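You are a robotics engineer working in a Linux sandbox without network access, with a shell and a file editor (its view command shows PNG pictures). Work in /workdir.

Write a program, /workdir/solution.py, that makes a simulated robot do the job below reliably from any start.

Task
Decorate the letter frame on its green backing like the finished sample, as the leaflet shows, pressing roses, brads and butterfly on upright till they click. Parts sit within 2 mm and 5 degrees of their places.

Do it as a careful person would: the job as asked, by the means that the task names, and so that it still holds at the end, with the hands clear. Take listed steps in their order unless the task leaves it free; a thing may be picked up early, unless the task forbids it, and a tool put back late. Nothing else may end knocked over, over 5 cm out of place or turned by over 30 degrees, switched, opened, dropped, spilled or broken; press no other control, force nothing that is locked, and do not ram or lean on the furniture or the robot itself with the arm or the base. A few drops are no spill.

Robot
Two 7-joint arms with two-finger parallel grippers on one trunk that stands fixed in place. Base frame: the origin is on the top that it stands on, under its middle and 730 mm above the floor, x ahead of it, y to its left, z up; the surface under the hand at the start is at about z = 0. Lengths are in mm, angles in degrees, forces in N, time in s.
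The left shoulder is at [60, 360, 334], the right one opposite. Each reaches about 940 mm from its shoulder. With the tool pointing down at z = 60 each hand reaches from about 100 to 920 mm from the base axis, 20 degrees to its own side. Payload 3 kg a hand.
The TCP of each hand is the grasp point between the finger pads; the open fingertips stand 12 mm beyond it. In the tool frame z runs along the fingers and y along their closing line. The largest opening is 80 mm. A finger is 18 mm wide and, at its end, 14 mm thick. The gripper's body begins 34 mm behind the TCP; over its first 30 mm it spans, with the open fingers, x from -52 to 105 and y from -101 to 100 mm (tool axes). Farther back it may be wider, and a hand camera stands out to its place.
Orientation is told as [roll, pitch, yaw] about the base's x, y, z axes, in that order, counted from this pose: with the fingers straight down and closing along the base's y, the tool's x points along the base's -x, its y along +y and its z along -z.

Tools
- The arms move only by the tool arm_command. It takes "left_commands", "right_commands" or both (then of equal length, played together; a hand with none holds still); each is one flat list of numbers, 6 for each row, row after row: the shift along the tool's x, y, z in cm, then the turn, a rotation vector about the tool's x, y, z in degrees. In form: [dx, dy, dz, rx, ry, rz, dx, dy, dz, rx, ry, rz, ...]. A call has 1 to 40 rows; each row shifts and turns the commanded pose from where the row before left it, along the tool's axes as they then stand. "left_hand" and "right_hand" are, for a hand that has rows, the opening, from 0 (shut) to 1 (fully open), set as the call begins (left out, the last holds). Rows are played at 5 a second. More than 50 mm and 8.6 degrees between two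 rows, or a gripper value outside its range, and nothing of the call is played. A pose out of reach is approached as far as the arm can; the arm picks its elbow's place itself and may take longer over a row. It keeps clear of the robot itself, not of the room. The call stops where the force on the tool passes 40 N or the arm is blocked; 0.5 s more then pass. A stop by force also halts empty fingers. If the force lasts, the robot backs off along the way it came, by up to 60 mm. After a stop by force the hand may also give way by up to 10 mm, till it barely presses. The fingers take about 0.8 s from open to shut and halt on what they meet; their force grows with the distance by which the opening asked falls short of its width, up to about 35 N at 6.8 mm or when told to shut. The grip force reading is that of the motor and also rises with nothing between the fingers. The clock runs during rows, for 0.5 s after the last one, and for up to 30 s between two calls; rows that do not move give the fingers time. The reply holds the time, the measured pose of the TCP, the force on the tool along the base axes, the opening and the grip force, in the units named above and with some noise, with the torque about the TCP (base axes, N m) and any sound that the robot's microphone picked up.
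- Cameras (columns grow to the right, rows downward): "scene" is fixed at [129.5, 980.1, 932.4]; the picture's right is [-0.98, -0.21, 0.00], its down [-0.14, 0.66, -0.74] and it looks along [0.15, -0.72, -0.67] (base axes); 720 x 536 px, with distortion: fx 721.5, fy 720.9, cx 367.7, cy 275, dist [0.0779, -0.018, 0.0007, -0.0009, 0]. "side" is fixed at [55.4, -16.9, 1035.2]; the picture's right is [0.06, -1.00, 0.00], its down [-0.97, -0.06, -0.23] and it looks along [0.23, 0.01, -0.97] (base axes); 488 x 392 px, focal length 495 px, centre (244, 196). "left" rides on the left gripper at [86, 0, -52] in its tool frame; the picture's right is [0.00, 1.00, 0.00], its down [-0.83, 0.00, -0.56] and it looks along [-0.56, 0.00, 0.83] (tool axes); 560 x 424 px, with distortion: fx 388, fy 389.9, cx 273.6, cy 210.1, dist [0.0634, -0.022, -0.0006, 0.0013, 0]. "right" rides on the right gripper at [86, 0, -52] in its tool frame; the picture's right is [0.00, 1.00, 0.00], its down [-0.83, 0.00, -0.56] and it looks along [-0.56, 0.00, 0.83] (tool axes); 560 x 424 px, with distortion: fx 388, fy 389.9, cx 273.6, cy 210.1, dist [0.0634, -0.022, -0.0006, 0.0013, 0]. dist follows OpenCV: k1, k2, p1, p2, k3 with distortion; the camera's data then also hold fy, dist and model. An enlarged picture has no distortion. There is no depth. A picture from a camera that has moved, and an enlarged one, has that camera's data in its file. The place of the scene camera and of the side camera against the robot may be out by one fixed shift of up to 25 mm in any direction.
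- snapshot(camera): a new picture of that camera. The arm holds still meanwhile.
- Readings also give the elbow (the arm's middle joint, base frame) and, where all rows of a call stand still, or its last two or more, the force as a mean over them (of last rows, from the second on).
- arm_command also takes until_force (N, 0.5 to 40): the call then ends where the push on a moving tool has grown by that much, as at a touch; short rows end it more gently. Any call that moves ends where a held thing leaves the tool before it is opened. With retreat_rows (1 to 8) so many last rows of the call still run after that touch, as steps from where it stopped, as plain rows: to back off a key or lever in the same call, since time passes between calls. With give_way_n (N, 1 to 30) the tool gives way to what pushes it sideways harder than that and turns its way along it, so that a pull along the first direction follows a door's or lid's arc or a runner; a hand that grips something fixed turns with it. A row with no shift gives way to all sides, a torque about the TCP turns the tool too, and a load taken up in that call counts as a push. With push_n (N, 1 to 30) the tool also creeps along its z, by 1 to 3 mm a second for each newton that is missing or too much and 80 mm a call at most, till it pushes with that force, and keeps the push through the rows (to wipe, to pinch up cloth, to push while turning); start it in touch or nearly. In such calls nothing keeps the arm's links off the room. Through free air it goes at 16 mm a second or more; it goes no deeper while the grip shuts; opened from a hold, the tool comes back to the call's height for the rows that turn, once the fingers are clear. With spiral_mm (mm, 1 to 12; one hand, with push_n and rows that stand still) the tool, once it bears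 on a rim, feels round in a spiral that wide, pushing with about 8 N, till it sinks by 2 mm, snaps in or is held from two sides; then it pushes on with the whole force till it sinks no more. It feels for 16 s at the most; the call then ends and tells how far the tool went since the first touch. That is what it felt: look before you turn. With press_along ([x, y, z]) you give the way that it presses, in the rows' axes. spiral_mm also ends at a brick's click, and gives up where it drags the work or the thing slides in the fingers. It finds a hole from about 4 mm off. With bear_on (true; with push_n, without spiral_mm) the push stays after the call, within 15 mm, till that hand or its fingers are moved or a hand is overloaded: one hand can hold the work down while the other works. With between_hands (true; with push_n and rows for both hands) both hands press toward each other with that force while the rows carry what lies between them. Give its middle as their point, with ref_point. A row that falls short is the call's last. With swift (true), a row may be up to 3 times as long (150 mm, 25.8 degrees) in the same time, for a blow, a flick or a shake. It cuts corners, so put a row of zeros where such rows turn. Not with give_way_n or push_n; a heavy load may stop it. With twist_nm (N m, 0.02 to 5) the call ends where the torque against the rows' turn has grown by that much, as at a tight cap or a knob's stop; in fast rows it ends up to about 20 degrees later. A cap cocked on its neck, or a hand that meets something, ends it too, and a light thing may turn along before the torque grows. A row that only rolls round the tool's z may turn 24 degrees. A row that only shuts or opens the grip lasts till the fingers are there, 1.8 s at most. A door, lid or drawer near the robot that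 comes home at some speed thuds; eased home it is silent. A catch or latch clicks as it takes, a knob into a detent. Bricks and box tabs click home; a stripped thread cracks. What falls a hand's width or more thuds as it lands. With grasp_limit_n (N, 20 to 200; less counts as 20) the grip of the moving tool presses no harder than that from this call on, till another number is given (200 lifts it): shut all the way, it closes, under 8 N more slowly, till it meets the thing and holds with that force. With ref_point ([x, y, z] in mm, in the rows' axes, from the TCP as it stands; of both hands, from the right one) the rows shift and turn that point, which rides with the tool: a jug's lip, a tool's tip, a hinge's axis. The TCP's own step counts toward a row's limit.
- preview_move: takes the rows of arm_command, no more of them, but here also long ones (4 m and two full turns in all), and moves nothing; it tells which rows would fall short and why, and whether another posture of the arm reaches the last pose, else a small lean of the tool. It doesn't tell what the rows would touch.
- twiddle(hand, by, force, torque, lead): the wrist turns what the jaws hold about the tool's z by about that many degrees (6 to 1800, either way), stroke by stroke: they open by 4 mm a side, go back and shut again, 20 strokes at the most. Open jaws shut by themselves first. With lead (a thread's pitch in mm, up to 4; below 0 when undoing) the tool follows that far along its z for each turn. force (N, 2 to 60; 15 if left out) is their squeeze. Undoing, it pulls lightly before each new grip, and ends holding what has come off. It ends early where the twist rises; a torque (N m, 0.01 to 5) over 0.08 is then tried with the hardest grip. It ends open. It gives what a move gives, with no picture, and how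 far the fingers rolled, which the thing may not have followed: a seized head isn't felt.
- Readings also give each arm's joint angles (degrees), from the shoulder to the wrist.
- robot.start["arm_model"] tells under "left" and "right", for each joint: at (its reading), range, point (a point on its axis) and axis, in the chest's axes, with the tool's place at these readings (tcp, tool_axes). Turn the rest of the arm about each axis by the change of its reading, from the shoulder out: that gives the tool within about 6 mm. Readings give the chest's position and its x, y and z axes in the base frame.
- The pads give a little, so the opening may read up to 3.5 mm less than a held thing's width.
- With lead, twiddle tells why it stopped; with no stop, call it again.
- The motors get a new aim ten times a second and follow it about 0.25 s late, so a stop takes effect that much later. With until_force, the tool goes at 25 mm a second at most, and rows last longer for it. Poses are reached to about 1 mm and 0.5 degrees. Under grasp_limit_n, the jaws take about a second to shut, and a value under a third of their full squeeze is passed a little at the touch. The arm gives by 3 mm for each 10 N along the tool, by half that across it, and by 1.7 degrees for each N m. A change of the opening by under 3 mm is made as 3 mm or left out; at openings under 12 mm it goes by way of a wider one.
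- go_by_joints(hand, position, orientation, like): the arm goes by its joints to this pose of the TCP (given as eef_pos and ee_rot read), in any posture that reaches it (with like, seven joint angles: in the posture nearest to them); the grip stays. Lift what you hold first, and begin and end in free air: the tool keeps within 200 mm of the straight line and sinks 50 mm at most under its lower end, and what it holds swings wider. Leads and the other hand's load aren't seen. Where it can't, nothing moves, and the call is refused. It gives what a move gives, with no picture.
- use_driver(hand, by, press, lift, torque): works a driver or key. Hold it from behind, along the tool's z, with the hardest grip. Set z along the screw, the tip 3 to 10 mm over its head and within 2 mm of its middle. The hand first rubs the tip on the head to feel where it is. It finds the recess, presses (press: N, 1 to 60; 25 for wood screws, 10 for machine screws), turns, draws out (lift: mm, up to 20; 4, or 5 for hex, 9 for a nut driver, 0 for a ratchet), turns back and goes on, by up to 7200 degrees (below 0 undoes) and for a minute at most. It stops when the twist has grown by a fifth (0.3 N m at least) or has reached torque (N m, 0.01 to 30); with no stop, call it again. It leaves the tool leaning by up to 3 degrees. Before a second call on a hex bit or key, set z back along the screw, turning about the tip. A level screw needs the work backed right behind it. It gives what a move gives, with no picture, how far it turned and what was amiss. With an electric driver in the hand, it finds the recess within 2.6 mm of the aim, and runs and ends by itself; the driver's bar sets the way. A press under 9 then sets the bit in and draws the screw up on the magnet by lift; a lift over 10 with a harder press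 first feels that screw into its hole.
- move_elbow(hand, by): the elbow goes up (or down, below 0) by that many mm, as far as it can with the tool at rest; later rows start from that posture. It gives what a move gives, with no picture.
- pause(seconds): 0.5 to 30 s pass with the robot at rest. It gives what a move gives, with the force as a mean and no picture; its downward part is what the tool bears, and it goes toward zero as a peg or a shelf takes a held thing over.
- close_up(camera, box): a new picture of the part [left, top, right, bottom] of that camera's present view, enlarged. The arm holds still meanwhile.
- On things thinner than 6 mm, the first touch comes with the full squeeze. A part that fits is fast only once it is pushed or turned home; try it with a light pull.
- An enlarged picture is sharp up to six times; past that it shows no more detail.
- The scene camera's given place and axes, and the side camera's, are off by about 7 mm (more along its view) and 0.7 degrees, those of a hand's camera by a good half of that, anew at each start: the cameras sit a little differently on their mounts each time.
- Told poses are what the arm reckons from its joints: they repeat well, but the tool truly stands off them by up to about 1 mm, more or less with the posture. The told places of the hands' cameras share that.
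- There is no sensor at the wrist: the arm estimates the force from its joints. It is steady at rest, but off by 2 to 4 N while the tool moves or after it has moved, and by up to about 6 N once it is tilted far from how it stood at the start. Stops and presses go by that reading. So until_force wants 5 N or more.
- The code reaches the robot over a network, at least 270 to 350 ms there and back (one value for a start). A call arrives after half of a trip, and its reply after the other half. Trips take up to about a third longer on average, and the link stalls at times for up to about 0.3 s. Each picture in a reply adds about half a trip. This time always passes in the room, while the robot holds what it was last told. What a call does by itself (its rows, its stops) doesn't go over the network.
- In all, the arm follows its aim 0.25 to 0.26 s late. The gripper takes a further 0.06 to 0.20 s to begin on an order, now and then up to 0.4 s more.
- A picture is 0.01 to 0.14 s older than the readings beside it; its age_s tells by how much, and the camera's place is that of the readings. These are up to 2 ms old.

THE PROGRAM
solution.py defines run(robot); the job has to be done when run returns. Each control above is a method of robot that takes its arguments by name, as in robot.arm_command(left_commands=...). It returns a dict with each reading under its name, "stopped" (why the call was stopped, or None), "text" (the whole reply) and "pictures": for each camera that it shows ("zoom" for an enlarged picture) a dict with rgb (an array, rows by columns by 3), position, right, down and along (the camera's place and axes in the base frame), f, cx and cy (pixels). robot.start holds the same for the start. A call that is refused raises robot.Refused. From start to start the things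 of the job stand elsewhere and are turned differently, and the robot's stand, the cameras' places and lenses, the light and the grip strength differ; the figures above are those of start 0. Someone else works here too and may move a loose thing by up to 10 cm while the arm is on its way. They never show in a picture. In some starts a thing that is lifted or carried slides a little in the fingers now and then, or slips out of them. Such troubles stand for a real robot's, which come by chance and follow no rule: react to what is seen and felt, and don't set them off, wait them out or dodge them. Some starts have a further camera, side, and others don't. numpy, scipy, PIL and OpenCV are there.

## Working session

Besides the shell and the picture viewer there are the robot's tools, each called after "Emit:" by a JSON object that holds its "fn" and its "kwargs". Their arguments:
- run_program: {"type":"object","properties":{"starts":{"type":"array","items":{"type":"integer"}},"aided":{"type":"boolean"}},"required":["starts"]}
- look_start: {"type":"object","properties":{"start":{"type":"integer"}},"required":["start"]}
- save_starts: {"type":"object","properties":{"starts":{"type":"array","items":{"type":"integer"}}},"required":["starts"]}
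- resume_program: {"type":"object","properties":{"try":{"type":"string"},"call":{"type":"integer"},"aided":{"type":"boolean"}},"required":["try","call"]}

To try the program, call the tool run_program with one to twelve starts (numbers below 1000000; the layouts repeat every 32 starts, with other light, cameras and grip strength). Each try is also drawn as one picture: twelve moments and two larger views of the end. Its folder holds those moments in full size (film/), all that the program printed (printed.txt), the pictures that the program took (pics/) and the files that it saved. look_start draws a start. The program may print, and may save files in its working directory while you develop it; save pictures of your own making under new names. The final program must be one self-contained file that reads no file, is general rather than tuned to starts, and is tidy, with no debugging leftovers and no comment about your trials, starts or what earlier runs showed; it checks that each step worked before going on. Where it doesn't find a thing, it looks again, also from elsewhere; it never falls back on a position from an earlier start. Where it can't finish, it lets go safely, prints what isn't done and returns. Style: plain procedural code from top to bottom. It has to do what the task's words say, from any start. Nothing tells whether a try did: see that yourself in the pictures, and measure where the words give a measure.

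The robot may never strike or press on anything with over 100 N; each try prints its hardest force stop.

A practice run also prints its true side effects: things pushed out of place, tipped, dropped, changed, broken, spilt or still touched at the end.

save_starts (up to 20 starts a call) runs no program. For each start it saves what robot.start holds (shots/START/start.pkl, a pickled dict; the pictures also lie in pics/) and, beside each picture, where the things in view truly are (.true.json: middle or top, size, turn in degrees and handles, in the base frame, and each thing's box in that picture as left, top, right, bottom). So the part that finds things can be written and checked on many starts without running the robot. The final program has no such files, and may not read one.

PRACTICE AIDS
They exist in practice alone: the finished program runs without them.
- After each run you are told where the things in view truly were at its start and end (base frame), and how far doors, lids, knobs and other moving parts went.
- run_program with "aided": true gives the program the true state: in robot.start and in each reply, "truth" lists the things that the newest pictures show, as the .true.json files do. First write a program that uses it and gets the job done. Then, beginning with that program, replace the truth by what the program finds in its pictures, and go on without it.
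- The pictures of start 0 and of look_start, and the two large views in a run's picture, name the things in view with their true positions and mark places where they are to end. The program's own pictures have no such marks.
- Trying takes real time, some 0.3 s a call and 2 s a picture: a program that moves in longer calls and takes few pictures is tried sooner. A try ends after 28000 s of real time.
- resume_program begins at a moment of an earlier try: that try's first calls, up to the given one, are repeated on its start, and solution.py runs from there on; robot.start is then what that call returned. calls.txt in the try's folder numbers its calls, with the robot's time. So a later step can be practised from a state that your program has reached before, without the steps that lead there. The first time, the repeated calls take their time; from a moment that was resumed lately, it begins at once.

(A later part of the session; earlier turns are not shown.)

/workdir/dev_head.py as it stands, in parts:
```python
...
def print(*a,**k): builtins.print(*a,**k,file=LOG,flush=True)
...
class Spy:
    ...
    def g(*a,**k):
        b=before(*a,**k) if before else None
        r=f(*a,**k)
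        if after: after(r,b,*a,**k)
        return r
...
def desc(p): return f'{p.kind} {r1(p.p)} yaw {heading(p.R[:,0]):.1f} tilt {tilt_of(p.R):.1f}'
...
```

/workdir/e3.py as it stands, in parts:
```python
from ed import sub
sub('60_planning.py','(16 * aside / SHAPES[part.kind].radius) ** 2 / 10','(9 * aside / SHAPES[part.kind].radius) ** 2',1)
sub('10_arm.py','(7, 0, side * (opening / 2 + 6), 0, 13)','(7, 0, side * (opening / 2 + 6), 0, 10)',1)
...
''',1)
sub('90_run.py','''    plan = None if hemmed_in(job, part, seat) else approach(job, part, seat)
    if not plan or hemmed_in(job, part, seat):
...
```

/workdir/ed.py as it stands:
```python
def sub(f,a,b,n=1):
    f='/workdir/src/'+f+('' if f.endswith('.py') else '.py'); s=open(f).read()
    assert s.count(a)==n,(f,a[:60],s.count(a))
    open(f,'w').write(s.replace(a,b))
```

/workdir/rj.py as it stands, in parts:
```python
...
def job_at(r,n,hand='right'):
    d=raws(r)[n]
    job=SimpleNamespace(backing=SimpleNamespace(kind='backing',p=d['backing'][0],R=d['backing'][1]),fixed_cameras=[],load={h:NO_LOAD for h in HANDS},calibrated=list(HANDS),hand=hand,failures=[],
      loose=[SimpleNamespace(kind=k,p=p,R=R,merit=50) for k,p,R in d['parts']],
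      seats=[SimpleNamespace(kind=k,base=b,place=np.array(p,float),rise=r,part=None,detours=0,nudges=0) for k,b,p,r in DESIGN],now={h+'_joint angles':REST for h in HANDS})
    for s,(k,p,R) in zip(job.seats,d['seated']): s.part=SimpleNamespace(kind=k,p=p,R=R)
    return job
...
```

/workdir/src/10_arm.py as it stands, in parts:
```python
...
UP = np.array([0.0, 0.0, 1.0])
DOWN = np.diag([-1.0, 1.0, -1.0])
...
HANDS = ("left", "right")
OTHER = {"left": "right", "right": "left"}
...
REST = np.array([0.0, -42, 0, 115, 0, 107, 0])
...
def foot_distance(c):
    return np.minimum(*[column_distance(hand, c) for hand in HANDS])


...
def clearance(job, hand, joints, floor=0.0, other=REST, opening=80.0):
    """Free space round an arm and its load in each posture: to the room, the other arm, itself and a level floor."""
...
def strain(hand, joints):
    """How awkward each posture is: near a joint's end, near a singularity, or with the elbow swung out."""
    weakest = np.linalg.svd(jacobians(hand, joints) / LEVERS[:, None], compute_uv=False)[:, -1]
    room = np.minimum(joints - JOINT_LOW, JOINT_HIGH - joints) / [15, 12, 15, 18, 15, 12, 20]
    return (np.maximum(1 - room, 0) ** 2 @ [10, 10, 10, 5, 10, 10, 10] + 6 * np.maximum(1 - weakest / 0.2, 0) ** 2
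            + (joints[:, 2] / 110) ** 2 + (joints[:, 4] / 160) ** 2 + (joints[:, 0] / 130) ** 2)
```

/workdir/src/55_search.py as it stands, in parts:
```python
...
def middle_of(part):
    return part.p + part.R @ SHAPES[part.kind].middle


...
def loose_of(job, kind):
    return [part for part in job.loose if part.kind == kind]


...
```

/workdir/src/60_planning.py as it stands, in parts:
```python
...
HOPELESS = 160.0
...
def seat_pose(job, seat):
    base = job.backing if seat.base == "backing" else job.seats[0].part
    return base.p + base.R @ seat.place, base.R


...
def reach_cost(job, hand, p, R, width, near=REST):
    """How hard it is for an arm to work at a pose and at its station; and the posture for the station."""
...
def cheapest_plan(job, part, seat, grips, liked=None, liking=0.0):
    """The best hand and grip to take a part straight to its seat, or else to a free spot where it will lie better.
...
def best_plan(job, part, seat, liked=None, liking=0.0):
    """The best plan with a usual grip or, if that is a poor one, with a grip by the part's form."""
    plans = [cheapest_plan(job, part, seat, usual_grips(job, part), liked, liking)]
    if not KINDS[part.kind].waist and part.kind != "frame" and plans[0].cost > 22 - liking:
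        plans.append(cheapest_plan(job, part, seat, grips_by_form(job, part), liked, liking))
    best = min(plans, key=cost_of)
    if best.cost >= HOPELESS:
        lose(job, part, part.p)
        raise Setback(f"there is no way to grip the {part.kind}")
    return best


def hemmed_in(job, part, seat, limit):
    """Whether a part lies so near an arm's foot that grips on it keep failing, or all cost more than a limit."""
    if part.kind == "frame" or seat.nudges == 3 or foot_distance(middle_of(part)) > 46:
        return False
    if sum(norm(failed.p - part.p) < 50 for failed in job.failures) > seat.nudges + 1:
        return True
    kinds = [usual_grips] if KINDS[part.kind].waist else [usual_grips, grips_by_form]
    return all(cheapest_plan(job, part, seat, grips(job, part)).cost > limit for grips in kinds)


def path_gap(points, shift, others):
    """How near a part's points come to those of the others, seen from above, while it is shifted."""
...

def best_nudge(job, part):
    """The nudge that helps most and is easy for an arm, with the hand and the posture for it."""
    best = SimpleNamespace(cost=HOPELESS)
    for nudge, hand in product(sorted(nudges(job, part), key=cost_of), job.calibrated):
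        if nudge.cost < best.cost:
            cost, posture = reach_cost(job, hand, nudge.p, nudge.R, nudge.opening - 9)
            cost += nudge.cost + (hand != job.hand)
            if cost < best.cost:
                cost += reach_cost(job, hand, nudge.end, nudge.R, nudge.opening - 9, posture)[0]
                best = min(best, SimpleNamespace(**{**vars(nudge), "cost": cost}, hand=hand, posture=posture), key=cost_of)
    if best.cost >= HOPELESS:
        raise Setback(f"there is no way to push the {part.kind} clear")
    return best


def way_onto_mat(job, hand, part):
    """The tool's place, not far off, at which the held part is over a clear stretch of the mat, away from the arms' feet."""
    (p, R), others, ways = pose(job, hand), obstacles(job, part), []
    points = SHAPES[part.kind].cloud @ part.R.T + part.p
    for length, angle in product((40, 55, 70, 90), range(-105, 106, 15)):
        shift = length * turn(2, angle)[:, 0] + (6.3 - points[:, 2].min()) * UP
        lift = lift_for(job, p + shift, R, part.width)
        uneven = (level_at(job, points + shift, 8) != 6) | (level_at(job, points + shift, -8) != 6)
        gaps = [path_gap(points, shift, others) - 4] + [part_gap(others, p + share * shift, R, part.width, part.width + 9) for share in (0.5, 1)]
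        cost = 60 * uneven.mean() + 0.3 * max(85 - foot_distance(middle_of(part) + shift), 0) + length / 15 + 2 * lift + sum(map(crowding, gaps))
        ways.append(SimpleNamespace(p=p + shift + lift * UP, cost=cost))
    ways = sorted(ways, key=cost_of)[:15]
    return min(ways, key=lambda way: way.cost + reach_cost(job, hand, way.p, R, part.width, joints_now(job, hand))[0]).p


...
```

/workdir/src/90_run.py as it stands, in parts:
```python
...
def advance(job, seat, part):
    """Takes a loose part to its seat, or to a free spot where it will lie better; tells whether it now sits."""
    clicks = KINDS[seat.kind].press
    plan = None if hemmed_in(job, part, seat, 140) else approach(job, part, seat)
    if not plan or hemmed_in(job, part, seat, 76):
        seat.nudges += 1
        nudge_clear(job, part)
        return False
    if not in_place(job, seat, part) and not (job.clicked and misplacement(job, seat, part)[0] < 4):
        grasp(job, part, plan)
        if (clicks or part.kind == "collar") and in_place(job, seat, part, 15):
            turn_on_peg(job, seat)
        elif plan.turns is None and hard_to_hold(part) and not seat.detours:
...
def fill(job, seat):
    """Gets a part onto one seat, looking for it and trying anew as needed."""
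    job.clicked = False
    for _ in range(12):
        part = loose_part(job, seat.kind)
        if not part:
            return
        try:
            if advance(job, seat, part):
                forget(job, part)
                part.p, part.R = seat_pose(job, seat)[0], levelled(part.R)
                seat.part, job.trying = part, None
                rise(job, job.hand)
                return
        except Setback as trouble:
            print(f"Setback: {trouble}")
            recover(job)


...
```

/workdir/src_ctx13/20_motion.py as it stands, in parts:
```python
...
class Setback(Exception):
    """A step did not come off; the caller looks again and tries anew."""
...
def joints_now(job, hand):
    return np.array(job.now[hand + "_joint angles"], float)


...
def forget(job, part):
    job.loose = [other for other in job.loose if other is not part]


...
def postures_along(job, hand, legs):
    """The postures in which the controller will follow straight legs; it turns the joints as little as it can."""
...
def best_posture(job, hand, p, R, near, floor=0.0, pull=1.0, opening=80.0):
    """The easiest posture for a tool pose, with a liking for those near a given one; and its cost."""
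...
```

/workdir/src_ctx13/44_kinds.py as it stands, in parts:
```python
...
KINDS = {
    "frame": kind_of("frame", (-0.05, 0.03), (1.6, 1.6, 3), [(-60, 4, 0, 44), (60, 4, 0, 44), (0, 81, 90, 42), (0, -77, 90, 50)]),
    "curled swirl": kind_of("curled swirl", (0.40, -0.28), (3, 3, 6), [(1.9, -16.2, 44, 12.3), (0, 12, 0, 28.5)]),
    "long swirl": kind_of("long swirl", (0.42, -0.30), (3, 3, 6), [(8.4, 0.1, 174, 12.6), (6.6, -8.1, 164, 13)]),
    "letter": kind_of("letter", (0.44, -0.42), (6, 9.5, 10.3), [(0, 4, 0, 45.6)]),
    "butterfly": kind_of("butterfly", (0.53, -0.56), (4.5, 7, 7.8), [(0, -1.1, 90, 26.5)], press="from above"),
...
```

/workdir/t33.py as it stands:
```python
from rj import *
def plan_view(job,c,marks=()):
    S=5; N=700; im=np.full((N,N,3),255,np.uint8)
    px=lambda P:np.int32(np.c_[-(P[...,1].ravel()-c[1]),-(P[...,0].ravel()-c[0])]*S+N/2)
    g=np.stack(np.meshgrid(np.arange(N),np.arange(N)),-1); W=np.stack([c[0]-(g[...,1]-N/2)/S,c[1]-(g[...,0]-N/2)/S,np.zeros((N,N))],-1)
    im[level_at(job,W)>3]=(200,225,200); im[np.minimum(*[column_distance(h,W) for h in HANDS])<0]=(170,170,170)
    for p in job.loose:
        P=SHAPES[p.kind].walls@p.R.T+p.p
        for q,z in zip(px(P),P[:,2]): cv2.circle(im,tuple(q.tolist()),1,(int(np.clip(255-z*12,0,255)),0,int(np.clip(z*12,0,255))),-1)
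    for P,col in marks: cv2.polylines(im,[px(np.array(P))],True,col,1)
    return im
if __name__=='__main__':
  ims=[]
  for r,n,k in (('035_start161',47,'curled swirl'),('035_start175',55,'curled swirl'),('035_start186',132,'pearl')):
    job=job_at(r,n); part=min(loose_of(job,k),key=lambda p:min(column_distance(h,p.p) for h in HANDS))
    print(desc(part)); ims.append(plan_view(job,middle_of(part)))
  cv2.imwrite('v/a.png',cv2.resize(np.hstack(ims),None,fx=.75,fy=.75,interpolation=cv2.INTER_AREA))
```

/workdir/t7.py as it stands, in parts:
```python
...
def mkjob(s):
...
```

```bash
cd /workdir && cat t34.py rj.py && ls runs | tail -8 && grep -n "plan curled\|nudge\|Setback\|SEAT\|hold .* curled" runs/038_start239/log.txt | cut -c1-200 | head -80
```

```text
from t33 import *
import time
ims=[]
for r,n,k in (('035_start161',47,'curled swirl'),('035_start175',55,'curled swirl'),('038_start239',56,'curled swirl'),('038_start239',59,'curled swirl'),('038_start225',56,'curled swirl'),('035_start186',132,'pearl')):
    job=job_at(r,n); part=min(loose_of(job,k),key=lambda p:min(column_distance(h,p.p) for h in HANDS)); seat=next(s for s in job.seats if s.kind==k and not s.part)
    if (r,n)==('038_start239',56): part.p,part.R=[(p,R) for kk,p,R in raws(r)[55]['parts'] if kk==k][0]
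    t=time.time(); print(desc(part))
    g=best_nudge(job,part); print(g.hand,g.p.round(1),g.end.round(1),g.opening,'yaw',round(heading(-g.R[:,0])),'lean',round(lean_of(g.R)),'cost',round(g.cost,1),'time',round(time.time()-t,1),'corner',(g.p+lowest_edge(g.R,lean_of(g.R)))[2].round(1))
    print('  clear',[clearance(job,g.hand,best_posture(job,g.hand,q,g.R,REST,-40,.3,g.opening)[0][None],-40,opening=g.opening).round(1) for q in(g.p,g.end)],'widths',pinch(SHAPES[k].walls@part.R.T+part.p,g.p+np.outer((0,1,2.5,4,5.5),UP),g.R)[1].round())
    marks=[(q+np.array([(x,s*(g.opening/2+y),12) for x,y in((-9,0),(-9,14),(9,14),(9,0))])@g.R.T,c) for q,c in((g.p,(0,0,0)),(g.end,(0,160,255))) for s in(1,-1)]
    ims.append(plan_view(job,g.p,marks))
cv2.imwrite('v/a.png',cv2.resize(np.vstack([np.hstack(ims[:3]),np.hstack(ims[3:])]),None,fx=.6,fy=.6,interpolation=cv2.INTER_AREA))
from vw import *
def job_at(r,n,hand='right'):
    d=raws(r)[n]
    job=SimpleNamespace(backing=SimpleNamespace(kind='backing',p=d['backing'][0],R=d['backing'][1]),fixed_cameras=[],load={h:NO_LOAD for h in HANDS},calibrated=list(HANDS),hand=hand,failures=[],
      loose=[SimpleNamespace(kind=k,p=p,R=R,merit=50) for k,p,R in d['parts']],
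      seats=[SimpleNamespace(kind=k,base=b,place=np.array(p,float),rise=r,part=None,detours=0,nudges=0) for k,b,p,r in DESIGN],now={h+'_joint angles':REST for h in HANDS})
    for s,(k,p,R) in zip(job.seats,d['seated']): s.part=SimpleNamespace(kind=k,p=p,R=R)
    return job
def lean_of(R): return np.degrees(np.arctan2(R[2,0],-R[2,2]))
def showplan(p): print(p.hand,p.p.round(1),'yaw',round(heading(-p.R[:,0])),'lean',round(lean_of(p.R)),'w',round(p.width,1),'cost',round(p.cost,1),'direct' if p.turns is not None else 'STAGE')
036_start186
037_start186
038_start193
038_start205
038_start207
038_start225
038_start239
038_start257
95:SEAT frame [0.0,0.0,0.0] t 181.1 real 282 cpu 67 call 101 OK [0.0,0.0,0.0] yaw -0.1 tilt 0.0 [0.0,0.0,0.1] s0.85 
96:plan curled swirl left [166.5,-278.1,22.2] yaw 40 lean 49 w 57.9 cost 59.7 STAGE
104:plan curled swirl left [166.2,-277.0,21.0] yaw 35 lean 49 w 57.8 cost 54.4 STAGE
107:plan curled swirl left [164.2,-277.8,21.9] yaw 31 lean 49 w 58.1 cost 48.9 STAGE
110:Setback: the fingers did not close on the curled swirl as they should
113:plan curled swirl right [164.2,-277.8,21.9] yaw 31 lean 49 w 58.1 cost 65.6 STAGE
120:Setback: there is no way to grip the curled swirl
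128:nudge curled swirl [162.3,-291.4,0.7] yaw 168.4 tilt 7.8 left [168.5,-276.9,21.6] [156.9,-233.4,21.6] o 80 yaw 15 lean 45 cost 45.1
132:nudge curled swirl [163.1,-291.9,1.4] yaw 167.7 tilt 16.6 left [169.3,-276.6,24.9] [157.7,-233.2,24.9] o 80 yaw 15 lean 49 cost 39.8
143:plan curled swirl left [154.7,-281.9,20.4] yaw 20 lean 52 w 58.3 cost 111.2 STAGE
147:plan curled swirl left [154.7,-282.2,20.4] yaw 20 lean 52 w 58.3 cost 103.8 STAGE
150:plan curled swirl left [155.2,-281.3,18.7] yaw 15 lean 49 w 58.4 cost 107.2 STAGE
152:nudge curled swirl [156.3,-285.7,-0.1] yaw 169.9 tilt 3.2 left [164.2,-271.1,24.9] [152.7,-227.6,24.9] o 80 yaw 15 lean 49 cost 39.9
156:nudge curled swirl [156.7,-285.7,0.6] yaw 170.3 tilt 2.9 left [164.7,-271.4,24.9] [153.2,-227.9,24.9] o 80 yaw 15 lean 49 cost 38.0
168:nudge curled swirl [154.3,-277.8,0.3] yaw 168.1 tilt 21.3 left [161.1,-263.4,21.6] [149.5,-219.9,21.6] o 80 yaw 15 lean 45 cost 41.7
172:nudge curled swirl [156.7,-285.4,0.5] yaw 170.4 tilt 4.2 left [164.7,-271.0,24.9] [153.1,-227.5,24.9] o 80 yaw 15 lean 49 cost 38.4
184:Setback: there is no way to grip the curled swirl
190:plan curled swirl right [155.7,-282.8,19.6] yaw 10 lean 49 w 58.8 cost 139.9 STAGE
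196:plan curled swirl right [154.6,-282.4,20.4] yaw 20 lean 52 w 58.2 cost 109.9 STAGE
199:plan curled swirl right [154.5,-282.4,20.4] yaw 20 lean 52 w 58.2 cost 99.4 STAGE
201:Setback: the fingers did not get down to the curled swirl
204:plan curled swirl left [154.5,-282.4,20.4] yaw 20 lean 52 w 58.2 cost 122.0 STAGE
211:plan curled swirl left [154.5,-282.3,20.4] yaw 20 lean 52 w 58.3 cost 114.0 STAGE
214:plan curled swirl left [154.3,-282.4,20.4] yaw 20 lean 52 w 58.3 cost 114.8 STAGE
216:Setback: the fingers did not get down to the curled swirl
219:plan curled swirl right [154.3,-282.4,20.4] yaw 20 lean 52 w 58.3 cost 132.2 STAGE
227:plan curled swirl right [154.5,-281.3,21.5] yaw 15 lean 52 w 58.4 cost 98.5 STAGE
230:plan curled swirl right [154.6,-282.3,20.4] yaw 20 lean 52 w 58.3 cost 117.1 STAGE
232:Setback: the fingers did not get down to the curled swirl
235:plan curled swirl left [154.6,-282.3,20.4] yaw 20 lean 52 w 58.3 cost 139.7 STAGE
243:plan curled swirl left [154.5,-282.2,20.4] yaw 20 lean 52 w 58.3 cost 124.3 STAGE
246:plan curled swirl left [155.0,-281.3,18.7] yaw 15 lean 49 w 58.4 cost 125.7 STAGE
248:Setback: the fingers did not get down to the curled swirl
251:plan curled swirl right [155.0,-281.3,18.7] yaw 15 lean 49 w 58.4 cost 143.5 STAGE
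258:plan curled swirl right [154.4,-281.4,21.5] yaw 15 lean 52 w 58.3 cost 112.7 STAGE
261:plan curled swirl right [154.2,-281.5,21.5] yaw 15 lean 52 w 58.3 cost 112.5 STAGE
264:Setback: the fingers did not get down to the curled swirl
267:plan curled swirl left [154.2,-281.5,21.5] yaw 15 lean 52 w 58.3 cost 135.2 STAGE
274:plan curled swirl left [155.7,-280.9,18.7] yaw 15 lean 49 w 58.4 cost 131.4 STAGE
277:plan curled swirl left [155.0,-281.2,18.7] yaw 15 lean 49 w 58.4 cost 140.1 STAGE
279:Setback: the fingers did not get down to the curled swirl
282:SEAT curled swirl [-65.0,70.0,8.0] t 848.5 real 1197 cpu 497 call 246 MISSING 
```

```bash
cd /workdir && grep -n "plan curled\|nudge\|Setback\|SEAT\|hold .* curled" runs/038_start207/log.txt | cut -c1-200 | head -40; cat t33.py; cat t7.py
```

```text
101:SEAT frame [0.0,0.0,0.0] t 206.1 real 316 cpu 85 call 108 OK [0.0,0.0,0.0] yaw -0.2 tilt 0.0 [0.0,0.0,0.2] s0.77 
102:plan curled swirl left [165.3,-278.0,19.5] yaw 36 lean 45 w 58.1 cost 111.4 STAGE
109:plan curled swirl left [162.5,-283.6,19.8] yaw 6 lean 45 w 55.3 cost 109.0 STAGE
113:plan curled swirl left [165.6,-277.5,21.0] yaw 35 lean 49 w 57.8 cost 67.0 STAGE
117:plan curled swirl left [165.1,-276.8,21.8] yaw 31 lean 49 w 57.8 cost 35.2 STAGE
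120:plan curled swirl left [163.9,-278.2,21.9] yaw 31 lean 49 w 58.2 cost 24.1 STAGE
123:hold 62 curled swirl shift [0.53,-0.09,0.49] turn [-1.0,0.2,-0.7] s0.90 at [-14.3,-4.4,11.6] axis [0.932,0.064,-0.357]
131:plan curled swirl left [172.7,-289.4,25.5] yaw 35 lean 49 w 58.4 cost 45.7 STAGE
135:plan curled swirl left [173.4,-290.3,24.2] yaw 35 lean 49 w 58.5 cost 33.0 STAGE
138:plan curled swirl left [173.8,-291.0,24.9] yaw 40 lean 49 w 58.4 cost 26.5 STAGE
141:hold 65 curled swirl shift [0.32,0.28,-0.46] turn [-1.0,-2.5,-1.1] s0.89 at [-14.4,-3.3,12.8] axis [0.752,-0.005,-0.659]
144:hold 66 curled swirl shift [0.07,-0.03,-0.09] turn [0.1,-0.4,0.2] s0.88 at [-14.4,-3.4,12.7] axis [0.756,-0.001,-0.654]
153:plan curled swirl left [223.8,-50.7,21.2] yaw -118 lean 0 w 28.5 cost 1.4 direct
158:plan curled swirl left [224.4,-50.4,21.8] yaw -118 lean -2 w 28.5 cost -6.5 direct
162:plan curled swirl left [224.0,-50.7,21.0] yaw -118 lean 0 w 28.5 cost -12.6 direct
165:hold 69 curled swirl shift [0.04,-0.17,0.36] turn [0.1,-0.4,0.1] s0.86 at [12.2,-0.2,15.3] axis [0.008,0.005,-1.0]
173:hold 72 curled swirl shift [0.03,-0.01,-0.01] turn [0.1,-0.0,-0.1] s0.92 at [12.3,-0.3,15.3] axis [0.008,0.007,-1.0]
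181:SEAT curled swirl [-65.0,70.0,8.0] t 469.0 real 755 cpu 256 call 171 OK [0.0,0.0,0.0] yaw -0.1 tilt 0.0 [0.0,0.0,0.1] s0.87 
from rj import *
def plan_view(job,c,marks=()):
    S=5; N=700; im=np.full((N,N,3),255,np.uint8)
    px=lambda P:np.int32(np.c_[-(P[...,1].ravel()-c[1]),-(P[...,0].ravel()-c[0])]*S+N/2)
    g=np.stack(np.meshgrid(np.arange(N),np.arange(N)),-1); W=np.stack([c[0]-(g[...,1]-N/2)/S,c[1]-(g[...,0]-N/2)/S,np.zeros((N,N))],-1)
    im[level_at(job,W)>3]=(200,225,200); im[np.minimum(*[column_distance(h,W) for h in HANDS])<0]=(170,170,170)
    for p in job.loose:
        P=SHAPES[p.kind].walls@p.R.T+p.p
        for q,z in zip(px(P),P[:,2]): cv2.circle(im,tuple(q.tolist()),1,(int(np.clip(255-z*12,0,255)),0,int(np.clip(z*12,0,255))),-1)
    for P,col in marks: cv2.polylines(im,[px(np.array(P))],True,col,1)
    return im
if __name__=='__main__':
  ims=[]
  for r,n,k in (('035_start161',47,'curled swirl'),('035_start175',55,'curled swirl'),('035_start186',132,'pearl')):
    job=job_at(r,n); part=min(loose_of(job,k),key=lambda p:min(column_distance(h,p.p) for h in HANDS))
    print(desc(part)); ims.append(plan_view(job,middle_of(part)))
  cv2.imwrite('v/a.png',cv2.resize(np.hstack(ims),None,fx=.75,fy=.75,interpolation=cv2.INTER_AREA))
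from inst import *
import json,time,sys
YB=json.load(open('yb.json'))
def lean_of(R): return np.degrees(np.arctan2(R[2,0],-R[2,2]))
def mkjob(s):
    job=SimpleNamespace(backing=SimpleNamespace(kind='backing',p=np.array([350.,YB[s],14]),R=turn(2,-90)),fixed_cameras=[],load={h:NO_LOAD for h in HANDS},calibrated=list(HANDS),hand='left',failures=[],loose=[],
      seats=[SimpleNamespace(kind=k,base=b,place=np.array(p,float),rise=r,part=None,detours=0,nudges=0) for k,b,p,r in DESIGN],now={h+'_joint angles':REST for h in HANDS})
    for t in json.load(open(f'shots/{s}/pics/000_scene.true.json'))['things']:
        if t['name'] not in KIND: continue
        p,R=origin(t); k=KIND[t['name']]
        if t['tilt']>13 and KINDS[k].waist:
            R=turn(2,np.random.uniform(0,360))@turn(0,t['tilt']); c=np.array(t['centre'],float); p=resting(SH[k],R,grounded(job,c))
        elif t['tilt']>0: p[2]=level_at(job,p[None],8)[0]
        job.loose.append(SimpleNamespace(kind=k,p=p,R=R,merit=50,tilt=t['tilt']))
    return job
if __name__=='__main__':
  np.random.seed(0); T=[]
  for s in range(int(sys.argv[1]),int(sys.argv[2])):
    job=mkjob(s)
    for seat in job.seats:
        c=[p for p in job.loose if p.kind==seat.kind]
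        if c:
            part=c[0]; r=min(norm(part.p[:2]-[60,y]) for y in (356.4,-356.4)); t=time.time()
            try:
                pl=best_plan(job,part,seat); T.append(time.time()-t)
                if pl.cost>14 and not 35<pl.cost<50: print(s,part.kind,part.p.round().tolist(),'r',round(r),'tilt',part.tilt,pl.hand[0],'cost',round(pl.cost),'lean',round(lean_of(pl.R)),'direct' if pl.turns is not None else 'stage')
                if pl.turns is None: T.append(-1)
            except Setback as e: print(s,part.kind,part.p.round(),'r',round(r),'FAIL')
            forget(job,part)
        p,R=seat_pose(job,seat); seat.part=SimpleNamespace(kind=seat.kind,p=p,R=R)
  T=np.array(T); print('staged',(T<0).sum(),'time',T[T>0].mean(),T.max())
```

```bash
cd /workdir && for s in 193 225 257 205; do echo == $s; grep -n "plan curled\|nudge\|Setback\|SEAT" runs/038_start$s/log.txt | cut -c1-170 | head -24; done; OMP_NUM_THREADS=1 python3 t34.py
```

```text
== 193
90:SEAT frame [0.0,0.0,0.0] t 168.4 real 258 cpu 50 call 96 OK [0.0,0.0,0.0] yaw 0.1 tilt 0.0 [0.0,0.0,0.1] s0.88 
91:plan curled swirl right [166.4,-446.1,20.0] yaw -80 lean 52 w 27.5 cost 36.1 STAGE
98:plan curled swirl right [164.7,-445.3,19.6] yaw -80 lean 52 w 27.0 cost 31.3 STAGE
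101:plan curled swirl right [164.6,-440.6,19.6] yaw -80 lean 52 w 27.1 cost 30.0 STAGE
110:plan curled swirl right [202.5,-461.2,28.2] yaw -13 lean 35 w 12.3 cost 29.7 STAGE
114:plan curled swirl right [209.7,-459.2,24.2] yaw -24 lean 52 w 12.3 cost 20.1 STAGE
119:plan curled swirl right [210.1,-458.8,23.5] yaw -28 lean 52 w 12.3 cost 11.9 STAGE
135:plan curled swirl left [343.9,-46.8,22.8] yaw -41 lean -3 w 28.5 cost 2.1 direct
141:plan curled swirl left [344.3,-47.8,22.1] yaw -42 lean 0 w 28.5 cost -7.0 direct
145:plan curled swirl left [344.6,-48.1,20.9] yaw -43 lean 0 w 28.5 cost -13.0 direct
163:SEAT curled swirl [-65.0,70.0,8.0] t 320.4 real 505 cpu 103 call 154 OK [0.0,0.0,0.0] yaw 1.3 tilt 0.0 [0.0,0.0,1.3] s0.88 
== 225
83:Setback: the frame has slipped out of the fingers
114:SEAT frame [0.0,0.0,0.0] t 204.8 real 318 cpu 62 call 118 OK [0.0,0.0,0.0] yaw 0.1 tilt 0.0 [0.0,0.0,0.1] s0.90 
115:plan curled swirl right [165.7,-442.1,23.9] yaw -58 lean 52 w 28.5 cost 24.7 STAGE
121:plan curled swirl right [166.4,-444.4,19.8] yaw -61 lean 49 w 28.6 cost 31.9 STAGE
124:plan curled swirl right [166.4,-443.8,19.8] yaw -61 lean 49 w 28.7 cost 31.5 STAGE
127:Setback: the fingers did not close on the curled swirl as they should
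130:plan curled swirl right [163.9,-441.0,20.2] yaw -80 lean 52 w 27.1 cost 45.7 STAGE
134:plan curled swirl right [163.2,-436.6,19.6] yaw -80 lean 52 w 25.8 cost 77.3 STAGE
137:plan curled swirl right [162.9,-439.4,19.6] yaw -80 lean 52 w 25.7 cost 41.0 STAGE
146:plan curled swirl right [207.7,-471.2,27.1] yaw 5 lean 38 w 12.3 cost 26.9 STAGE
150:plan curled swirl right [212.8,-467.5,24.5] yaw -4 lean 51 w 12.3 cost 19.9 STAGE
154:plan curled swirl right [213.1,-466.9,23.5] yaw -8 lean 52 w 12.3 cost 11.2 STAGE
170:plan curled swirl left [346.5,-43.0,22.7] yaw -12 lean 0 w 28.5 cost 2.0 direct
177:plan curled swirl left [346.9,-43.3,22.5] yaw -13 lean 0 w 28.5 cost -6.9 direct
181:plan curled swirl left [347.4,-43.4,20.8] yaw -13 lean 0 w 28.5 cost -13.0 direct
199:SEAT curled swirl [-65.0,70.0,8.0] t 410.9 real 656 cpu 162 call 185 OK [0.0,0.0,0.0] yaw 0.1 tilt 0.0 [0.0,0.0,0.1] s0.89 
== 257
92:SEAT frame [0.0,0.0,0.0] t 184.1 real 273 cpu 59 call 98 OK [0.0,0.0,0.0] yaw -0.1 tilt 0.0 [0.0,0.0,0.1] s0.74 
93:plan curled swirl right [167.5,-442.3,23.5] yaw -60 lean 52 w 28.5 cost 24.5 STAGE
100:plan curled swirl right [167.8,-443.6,19.8] yaw -61 lean 49 w 28.6 cost 31.8 STAGE
103:plan curled swirl right [165.3,-442.0,19.6] yaw -80 lean 52 w 27.1 cost 33.7 STAGE
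112:plan curled swirl right [203.9,-461.0,28.5] yaw -12 lean 35 w 12.3 cost 28.9 STAGE
116:plan curled swirl right [211.9,-458.6,24.2] yaw -25 lean 53 w 12.3 cost 20.2 STAGE
120:plan curled swirl right [212.0,-458.2,23.5] yaw -26 lean 52 w 12.3 cost 12.2 STAGE
136:plan curled swirl left [347.0,-42.3,23.0] yaw -12 lean -2 w 28.5 cost 2.1 direct
143:plan curled swirl left [347.4,-42.6,22.4] yaw -13 lean 0 w 28.5 cost -6.9 direct
146:Setback: the curled swirl does not show as it should
154:plan curled swirl right [409.9,-26.3,20.3] yaw 38 lean -2 w 12.3 cost 1.2 direct
158:plan curled swirl right [409.8,-26.3,21.1] yaw 37 lean -1 w 12.3 cost -6.8 direct
162:plan curled swirl right [410.0,-26.3,20.9] yaw 37 lean 0 w 12.3 cost -12.9 direct
181:SEAT curled swirl [-65.0,70.0,8.0] t 368.5 real 566 cpu 120 call 171 OK [0.0,0.0,0.0] yaw 0.7 tilt 0.0 [0.0,0.0,0.7] s0.89 
== 205
74:Setback: the frame has slipped out of the fingers
107:SEAT frame [0.0,0.0,0.0] t 193.0 real 304 cpu 53 call 109 OK [0.0,0.0,0.0] yaw 0.3 tilt 0.0 [0.0,0.0,0.3] s0.88 
108:plan curled swirl left [174.7,-257.0,22.2] yaw 56 lean 43 w 12.3 cost 20.9 STAGE
112:plan curled swirl left [176.1,-258.5,21.9] yaw 52 lean 44 w 12.3 cost 12.2 STAGE
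115:plan curled swirl left [176.0,-258.5,22.6] yaw 51 lean 43 w 12.3 cost 6.2 STAGE
124:plan curled swirl left [252.3,-306.1,26.0] yaw 50 lean -8 w 12.3 cost 16.2 direct
132:plan curled swirl left [254.9,-305.0,23.5] yaw -130 lean -1 w 12.3 cost 6.4 direct
138:plan curled swirl left [255.5,-304.2,23.7] yaw -130 lean 0 w 12.3 cost -10.8 direct
142:plan curled swirl left [254.7,-305.1,21.1] yaw -130 lean 0 w 12.3 cost -20.5 direct
149:Setback: the curled swirl has slipped out of the fingers
154:plan curled swirl left [419.9,-42.5,34.8] yaw 140 lean 0 w 28.5 cost 34.5 STAGE
161:plan curled swirl left [418.8,-44.3,40.1] yaw 144 lean -11 w 28.5 cost 19.9 STAGE
164:plan curled swirl left [418.2,-43.9,40.5] yaw 145 lean -11 w 28.5 cost 11.9 STAGE
179:plan curled swirl left [386.5,124.1,28.8] yaw -15 lean 0 w 12.3 cost 1.6 direct
185:plan curled swirl left [386.6,124.7,20.9] yaw -15 lean -1 w 12.3 cost -6.2 direct
190:plan curled swirl left [386.8,124.4,20.9] yaw -15 lean 0 w 12.3 cost -12.3 direct
208:SEAT curled swirl [-65.0,70.0,8.0] t 371.4 real 595 cpu 93 call 191 OK [0.0,0.0,0.0] yaw 0.9 tilt 0.0 [0.0,0.0,0.9] s0.88 
curled swirl [ 164.5 -423.     3.8] yaw -161.2 tilt 23.0
right [ 167.9 -447.7   21.5] [ 156.2 -491.1   21.5] 80 yaw -15 lean 49 cost 35.4 time 3.4 corner 6.8
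  clear [array([15.7]), array([28.9])] widths [40. 40. 39. 29. 27.]
curled swirl [ 169.3 -282.2    3.2] yaw -169.5 tilt 23.1
left [ 167.  -273.    21.6] [ 155.4 -229.5   21.6] 80 yaw 15 lean 45 cost 34.7 time 3.3 corner 6.8
  clear [array([3.6]), array([23.3])] widths [54. 54. 52. 52. 51.]
curled swirl [ 162.3 -291.4    0.7] yaw 168.4 tilt 7.8
left [ 168.5 -276.9   21.6] [ 156.9 -233.4   21.6] 80 yaw 15 lean 45 cost 67.5 time 3.4 corner 6.8
  clear [array([2.1]), array([22.1])] widths [49. 48. 46. 12.  6.]
curled swirl [ 156.3 -285.7   -0.1] yaw 169.9 tilt 3.2
left [ 163.3 -271.8   21.6] [ 151.8 -228.3   21.6] 80 yaw 15 lean 45 cost 79.8 time 3.4 corner 6.8
  clear [array([1.7]), array([21.1])] widths [  50.   47.   44.    0. -198.]
curled swirl [ 156.5 -415.3    3.6] yaw -140.8 tilt 19.2
right [ 156.  -441.2   21.5] [ 144.2 -484.6   21.5] 80 yaw -15 lean 49 cost 59.9 time 3.3 corner 6.8
  clear [array([2.7]), array([15.7])] widths [35. 34. 33. 25. 20.]
pearl [163.9 303.9   1.3] yaw 11.1 tilt 29.3
right [157.1 275.2  22.7] [145.6 231.7  22.7] 80 yaw -15 lean 54 cost 42.3 time 2.9 corner 8.4
  clear [array([2.9]), array([14.1])] widths [14. 14. 13. 12. 10.]
```

```bash
cd /workdir && cp -r src src_ctx15 && cat ed.py
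python3 - <<'E'
from ed import sub
sub('60_planning.py','''def hemmed_in(job, part, seat, limit):
    """Whether a part lies so near an arm's foot that grips on it keep failing, or all cost more than a limit."""
    if part.kind == "frame" or seat.nudges == 3 or foot_distance(middle_of(part)) > 46:
        return False
    if sum(norm(failed.p - part.p) < 50 for failed in job.failures) > seat.nudges + 1:
        return True
    kinds = [usual_grips] if KINDS[part.kind].waist else [usual_grips, grips_by_form]
    return all(cheapest_plan(job, part, seat, grips(job, part)).cost > limit for grips in kinds)


''','')
sub('60_planning.py','''    if best.cost >= HOPELESS:
        raise Setback(f"there is no way to push the {part.kind} clear")
    return best
''','''    if best.cost >= HOPELESS:
        raise Setback(f"there is no way to push the {part.kind} clear")
    return best


def hemmed_in(job, part, seat, limit):
    """Whether a part by an arm's foot is better nudged first: grips on it keep failing, or cost over a limit and well over a nudge."""
    if part.kind == "frame" or seat.nudges == 4 or foot_distance(middle_of(part)) > 46:
        return False
    kinds = [usual_grips] if KINDS[part.kind].waist else [usual_grips, grips_by_form]
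    cost = min(cheapest_plan(job, part, seat, grips(job, part)).cost for grips in kinds)
    if sum(norm(failed.p - part.p) < 50 for failed in job.failures) > seat.nudges + 1:
        cost = HOPELESS
    return cost > limit and cost > cheapest_nudge(job, part).cost + 18
''')
sub('60_planning.py','''def best_nudge(job, part):
    """The nudge that helps most and is easy for an arm, with the hand and the posture for it."""''','''def cheapest_nudge(job, part):
    """The nudge that helps most and is easy for an arm, with the hand and the posture for it."""''')
sub('60_planning.py','''hand=hand, posture=posture), key=cost_of)
    if best.cost >= HOPELESS:
        raise Setback(f"there is no way to push the {part.kind} clear")
    return best
''','''hand=hand, posture=posture), key=cost_of)
    return best


def best_nudge(job, part):
    best = cheapest_nudge(job, part)
    if best.cost >= HOPELESS:
        raise Setback(f"there is no way to push the {part.kind} clear")
    return best
''')
sub('60_planning.py','''    ways = sorted(ways, key=cost_of)[:15]
    return min(ways, key=lambda way: way.cost + reach_cost(job, hand, way.p, R, part.width, joints_now(job, hand))[0]).p
''','''    for way in ways:
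        on_the_way = postures_along(job, hand, [(p + share * (way.p - p) + 3.5 * UP, R, 0) for share in np.linspace(0, 1, 7)])
        free = clearance(job, hand, on_the_way, -40, opening=part.width)
        way.cost += 12 * max(min(free[1], 6) - free[1:].min(), 0) + strain(hand, on_the_way[-1:])[0]
    return min(ways, key=cost_of).p
''')
sub('90_run.py','hemmed_in(job, part, seat, 76)','hemmed_in(job, part, seat, 55)')
sub('90_run.py','for _ in range(12):','for _ in range(14):')
E
cat > t37.py <<'E'
from t7 import *
np.random.seed(0)
for s in range(int(sys.argv[1]),int(sys.argv[2])):
    job=mkjob(s)
    for seat in job.seats:
        c=[p for p in job.loose if p.kind==seat.kind]
        if c:
            part=c[0]
            if foot_distance(middle_of(part))<=46 and part.kind!='frame':
                kinds = [usual_grips] if KINDS[part.kind].waist else [usual_grips, grips_by_form]
                cost = min(cheapest_plan(job, part, seat, grips(job, part)).cost for grips in kinds)
                if cost>45: print(s,part.kind,part.p.round().tolist(),'tilt',part.tilt,'grip',round(cost),'nudge',round(cheapest_nudge(job,part).cost),flush=True)
            forget(job,part)
        p,R=seat_pose(job,seat); seat.part=SimpleNamespace(kind=seat.kind,p=p,R=R)
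E
(OMP_NUM_THREADS=1 python3 t37.py 0 16 & OMP_NUM_THREADS=1 python3 t37.py 16 32; wait)
```

```text
def sub(f,a,b,n=1):
    f='/workdir/src/'+f+('' if f.endswith('.py') else '.py'); s=open(f).read()
    assert s.count(a)==n,(f,a[:60],s.count(a))
    open(f,'w').write(s.replace(a,b))
2 teal rose [163.0, -288.0, 8.0] tilt 62 grip 73 nudge 24
23 cream rose [160.0, -244.0, 4.0] tilt 38 grip 56 nudge 4
```

```bash
cd /workdir && sed -n 116,131p runs/038_start207/log.txt | cut -c1-220; sed -n 98,110p runs/038_start193/log.txt | cut -c1-220
```

```text
ident 60 1 [167.0,-283.0,0.0] curled swirl [169.1,-283.4,1.7] yaw -169.5 tilt 22.6 m103 s0.80 o0.04
plan curled swirl left [165.1,-276.8,21.8] yaw 31 lean 49 w 57.8 cost 35.2 STAGE
  [121] t281.7 arm l [175.8,-260.6,62.3] [-11.9,48.2,30.9] F[-0.5,-0.4,3.1] o67.0/0.0  {'left_hand': 0.84} 
measure [60, 61] curled swirl [169.4,-282.5,4.7] yaw -169.0 tilt 23.9 s0.88 moved [0.08,0.16,0.78] [0.2,-0.3,0.1]
plan curled swirl left [163.9,-278.2,21.9] yaw 31 lean 49 w 58.2 cost 24.1 STAGE
  [123] t307.5 arm l [164.0,-278.3,22.5] [-11.9,48.2,30.9] F[1.3,0.2,1.8] o67.0/0.1  {'until_force': 8.0, 'left_hand': 0.84} 
  [124] t310.4 arm l [164.0,-278.3,22.6] [-11.9,48.2,30.9] F[1.4,0.1,1.9] o56.7/23.9  {'grasp_limit_n': 25, 'left_hand': 0.63} 
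hold 62 curled swirl shift [0.53,-0.09,0.49] turn [-1.0,0.2,-0.7] s0.90 at [-14.3,-4.4,11.6] axis [0.932,0.064,-0.357]
  [126] t314.6 arm l [170.7,-289.1,32.3] [-11.9,48.2,30.9] F[-1.4,0.7,0.6] o56.7/23.6   left hand out of reach, approached as far as the arm can: row 4 (row 4: the arm would meet the robot's body; short by 10.0 mm and 0.
DRIFT left [26.0,65.0,53.0,114.0,27.0,6.0,60.0] [36.0,66.0,45.0,94.0,25.0,18.0,67.0] [27.0,63.0,52.0,112.0,28.0,8.0,62.0] gaps [52.0,51.0]
  [127] t322.0 arm l [170.8,-289.0,32.3] [-11.9,48.2,30.9] F[-1.4,0.7,0.5] o56.7/23.4  {'until_force': 8.0} 
DRIFT left [27.0,63.0,52.0,112.0,28.0,8.0,62.0] [36.0,67.0,45.0,93.0,25.0,18.0,67.0] [27.0,63.0,52.0,112.0,28.0,8.0,62.0] gaps [48.0,51.0]
  [128] t323.7 arm l [170.8,-289.0,32.2] [-11.9,48.2,30.9] F[-1.3,0.8,0.6] o62.9/0.1  {'left_hand': 0.79} 
  [129] t325.7 arm l [182.7,-270.4,77.1] [-11.9,48.1,30.9] F[-0.3,1.8,1.7] o62.9/0.0   
  [130] t327.4 arm l [209.2,-238.6,133.6] [-11.9,48.1,30.9] F[-0.9,0.7,1.6] o62.9/0.0   
plan curled swirl left [172.7,-289.4,25.5] yaw 35 lean 49 w 58.4 cost 45.7 STAGE
plan curled swirl right [164.7,-445.3,19.6] yaw -80 lean 52 w 27.0 cost 31.3 STAGE
  [103] t201.8 arm r [158.9,-464.7,59.8] [12.8,51.5,-79.7] F[-2.6,1.1,0.2] o36.3/0.1  {'right_hand': 0.45} 
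measure [45, 46] curled swirl [164.1,-422.9,4.2] yaw -161.0 tilt 23.6 s0.83 moved [-0.06,0.64,-2.0] [0.2,2.2,0.0]
plan curled swirl right [164.6,-440.6,19.6] yaw -80 lean 52 w 27.1 cost 30.0 STAGE
  [105] t220.5 arm r [164.4,-440.6,19.8] [12.8,51.5,-79.7] F[-2.1,0.9,1.8] o36.3/0.0  {'until_force': 8.0, 'right_hand': 0.45} 
  [106] t223.1 arm r [164.4,-440.6,19.9] [12.8,51.4,-79.7] F[-2.0,1.1,2.0] o25.8/25.1  {'grasp_limit_n': 25, 'right_hand': 0.25} 
hold 47 curled swirl shift [0.28,0.14,0.05] turn [-0.5,-1.2,0.1] s0.83 at [-1.0,-2.4,23.2] axis [0.681,-0.246,-0.689]
  [108] t227.9 arm r [213.4,-490.1,29.5] [12.8,51.4,-79.8] F[-1.4,1.4,-0.2] o25.8/24.9   
  [109] t229.2 arm r [213.1,-489.7,25.8] [12.8,51.4,-79.8] F[-1.8,0.6,1.0] o25.8/25.1  {'until_force': 8.0} 
  [110] t230.8 arm r [213.2,-489.7,25.8] [12.8,51.4,-79.7] F[-1.9,0.5,0.9] o31.9/0.0  {'right_hand': 0.4} 
  [111] t232.9 arm r [207.1,-511.4,70.4] [12.8,51.4,-79.7] F[-2.3,0.3,0.6] o31.9/0.0   
  [112] t234.5 arm r [198.1,-558.3,133.8] [12.8,51.4,-79.8] F[-1.2,0.1,-0.4] o31.9/0.1   
plan curled swirl right [202.5,-461.2,28.2] yaw -13 lean 35 w 12.3 cost 29.7 STAGE
```

```bash
cd /workdir && cat > t38.py <<'E'
from t33 import *
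import time
for r,n,h,p,rot,J,w in (('038_start207',62,'left',[164.0,-278.3,22.6],[-11.9,48.2,30.9],[26.0,65.0,53.0,114.0,27.0,6.0,60.0],58),('038_start193',47,'right',[164.4,-440.6,19.9],[12.8,51.4,-79.8],None,27)):
    job=job_at(r,n); part=loose_of(job,'curled swirl')[0]; part.width=w; job.bias={q:np.zeros(3) for q in HANDS}
    R=Rotation.from_euler('xyz',rot,degrees=True).as_matrix()@DOWN
    if J is None: J=best_posture(job,h,np.array(p),R,REST,-40,.3,w)[0]
    job.now={h+'_eef_pos':np.array(p),h+'_ee_rot':rot,h+'_joint angles':J,OTHER[h]+'_joint angles':REST}
    t=time.time(); g=way_onto_mat(job,h,part); print(desc(part),g.round(1),round(time.time()-t,1))
    P=np.array(p); way=postures_along(job,h,[(P+s*(g-P)+3.5*UP,R,0) for s in np.linspace(0,1,7)]); print(clearance(job,h,way,-40,opening=w).round(1))
    way=postures_along(job,h,[(P+s*(np.array([210,-356,26])-P)+3.5*UP,R,0) for s in np.linspace(0,1,7)]); print(clearance(job,h,way,-40,opening=w).round(1))
E
OMP_NUM_THREADS=1 python3 t38.py
```

```text
curled swirl [ 169.5 -282.7    4.7] yaw -169.0 tilt 23.9 [ 202.6 -288.7   34.3] 2.7
[-1.1 -1.1  2.3  5.9  9.9 14.  18.4 22.9]
[-1.1 -1.1 -2.9 -4.2 -5.  -5.2 -5.  -4.2 -2.9 -1.1  1.2  3.9  7.  10.4]
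curled swirl [ 163.8 -422.9    4.2] yaw -161.0 tilt 23.6 [ 213.9 -490.1   25.9] 2.8
[ 4.7  4.7  9.5 14.3 19.3 24.2 29.3 34.4 39.5 44.7 49.9 55.  55.6 56.1]
[  4.7   4.7  -1.7  -7.8 -13.8 -19.5 -24.9 -30.  -34.6 -38.8 -42.4 -45.4 -47.7 -49.2]
```

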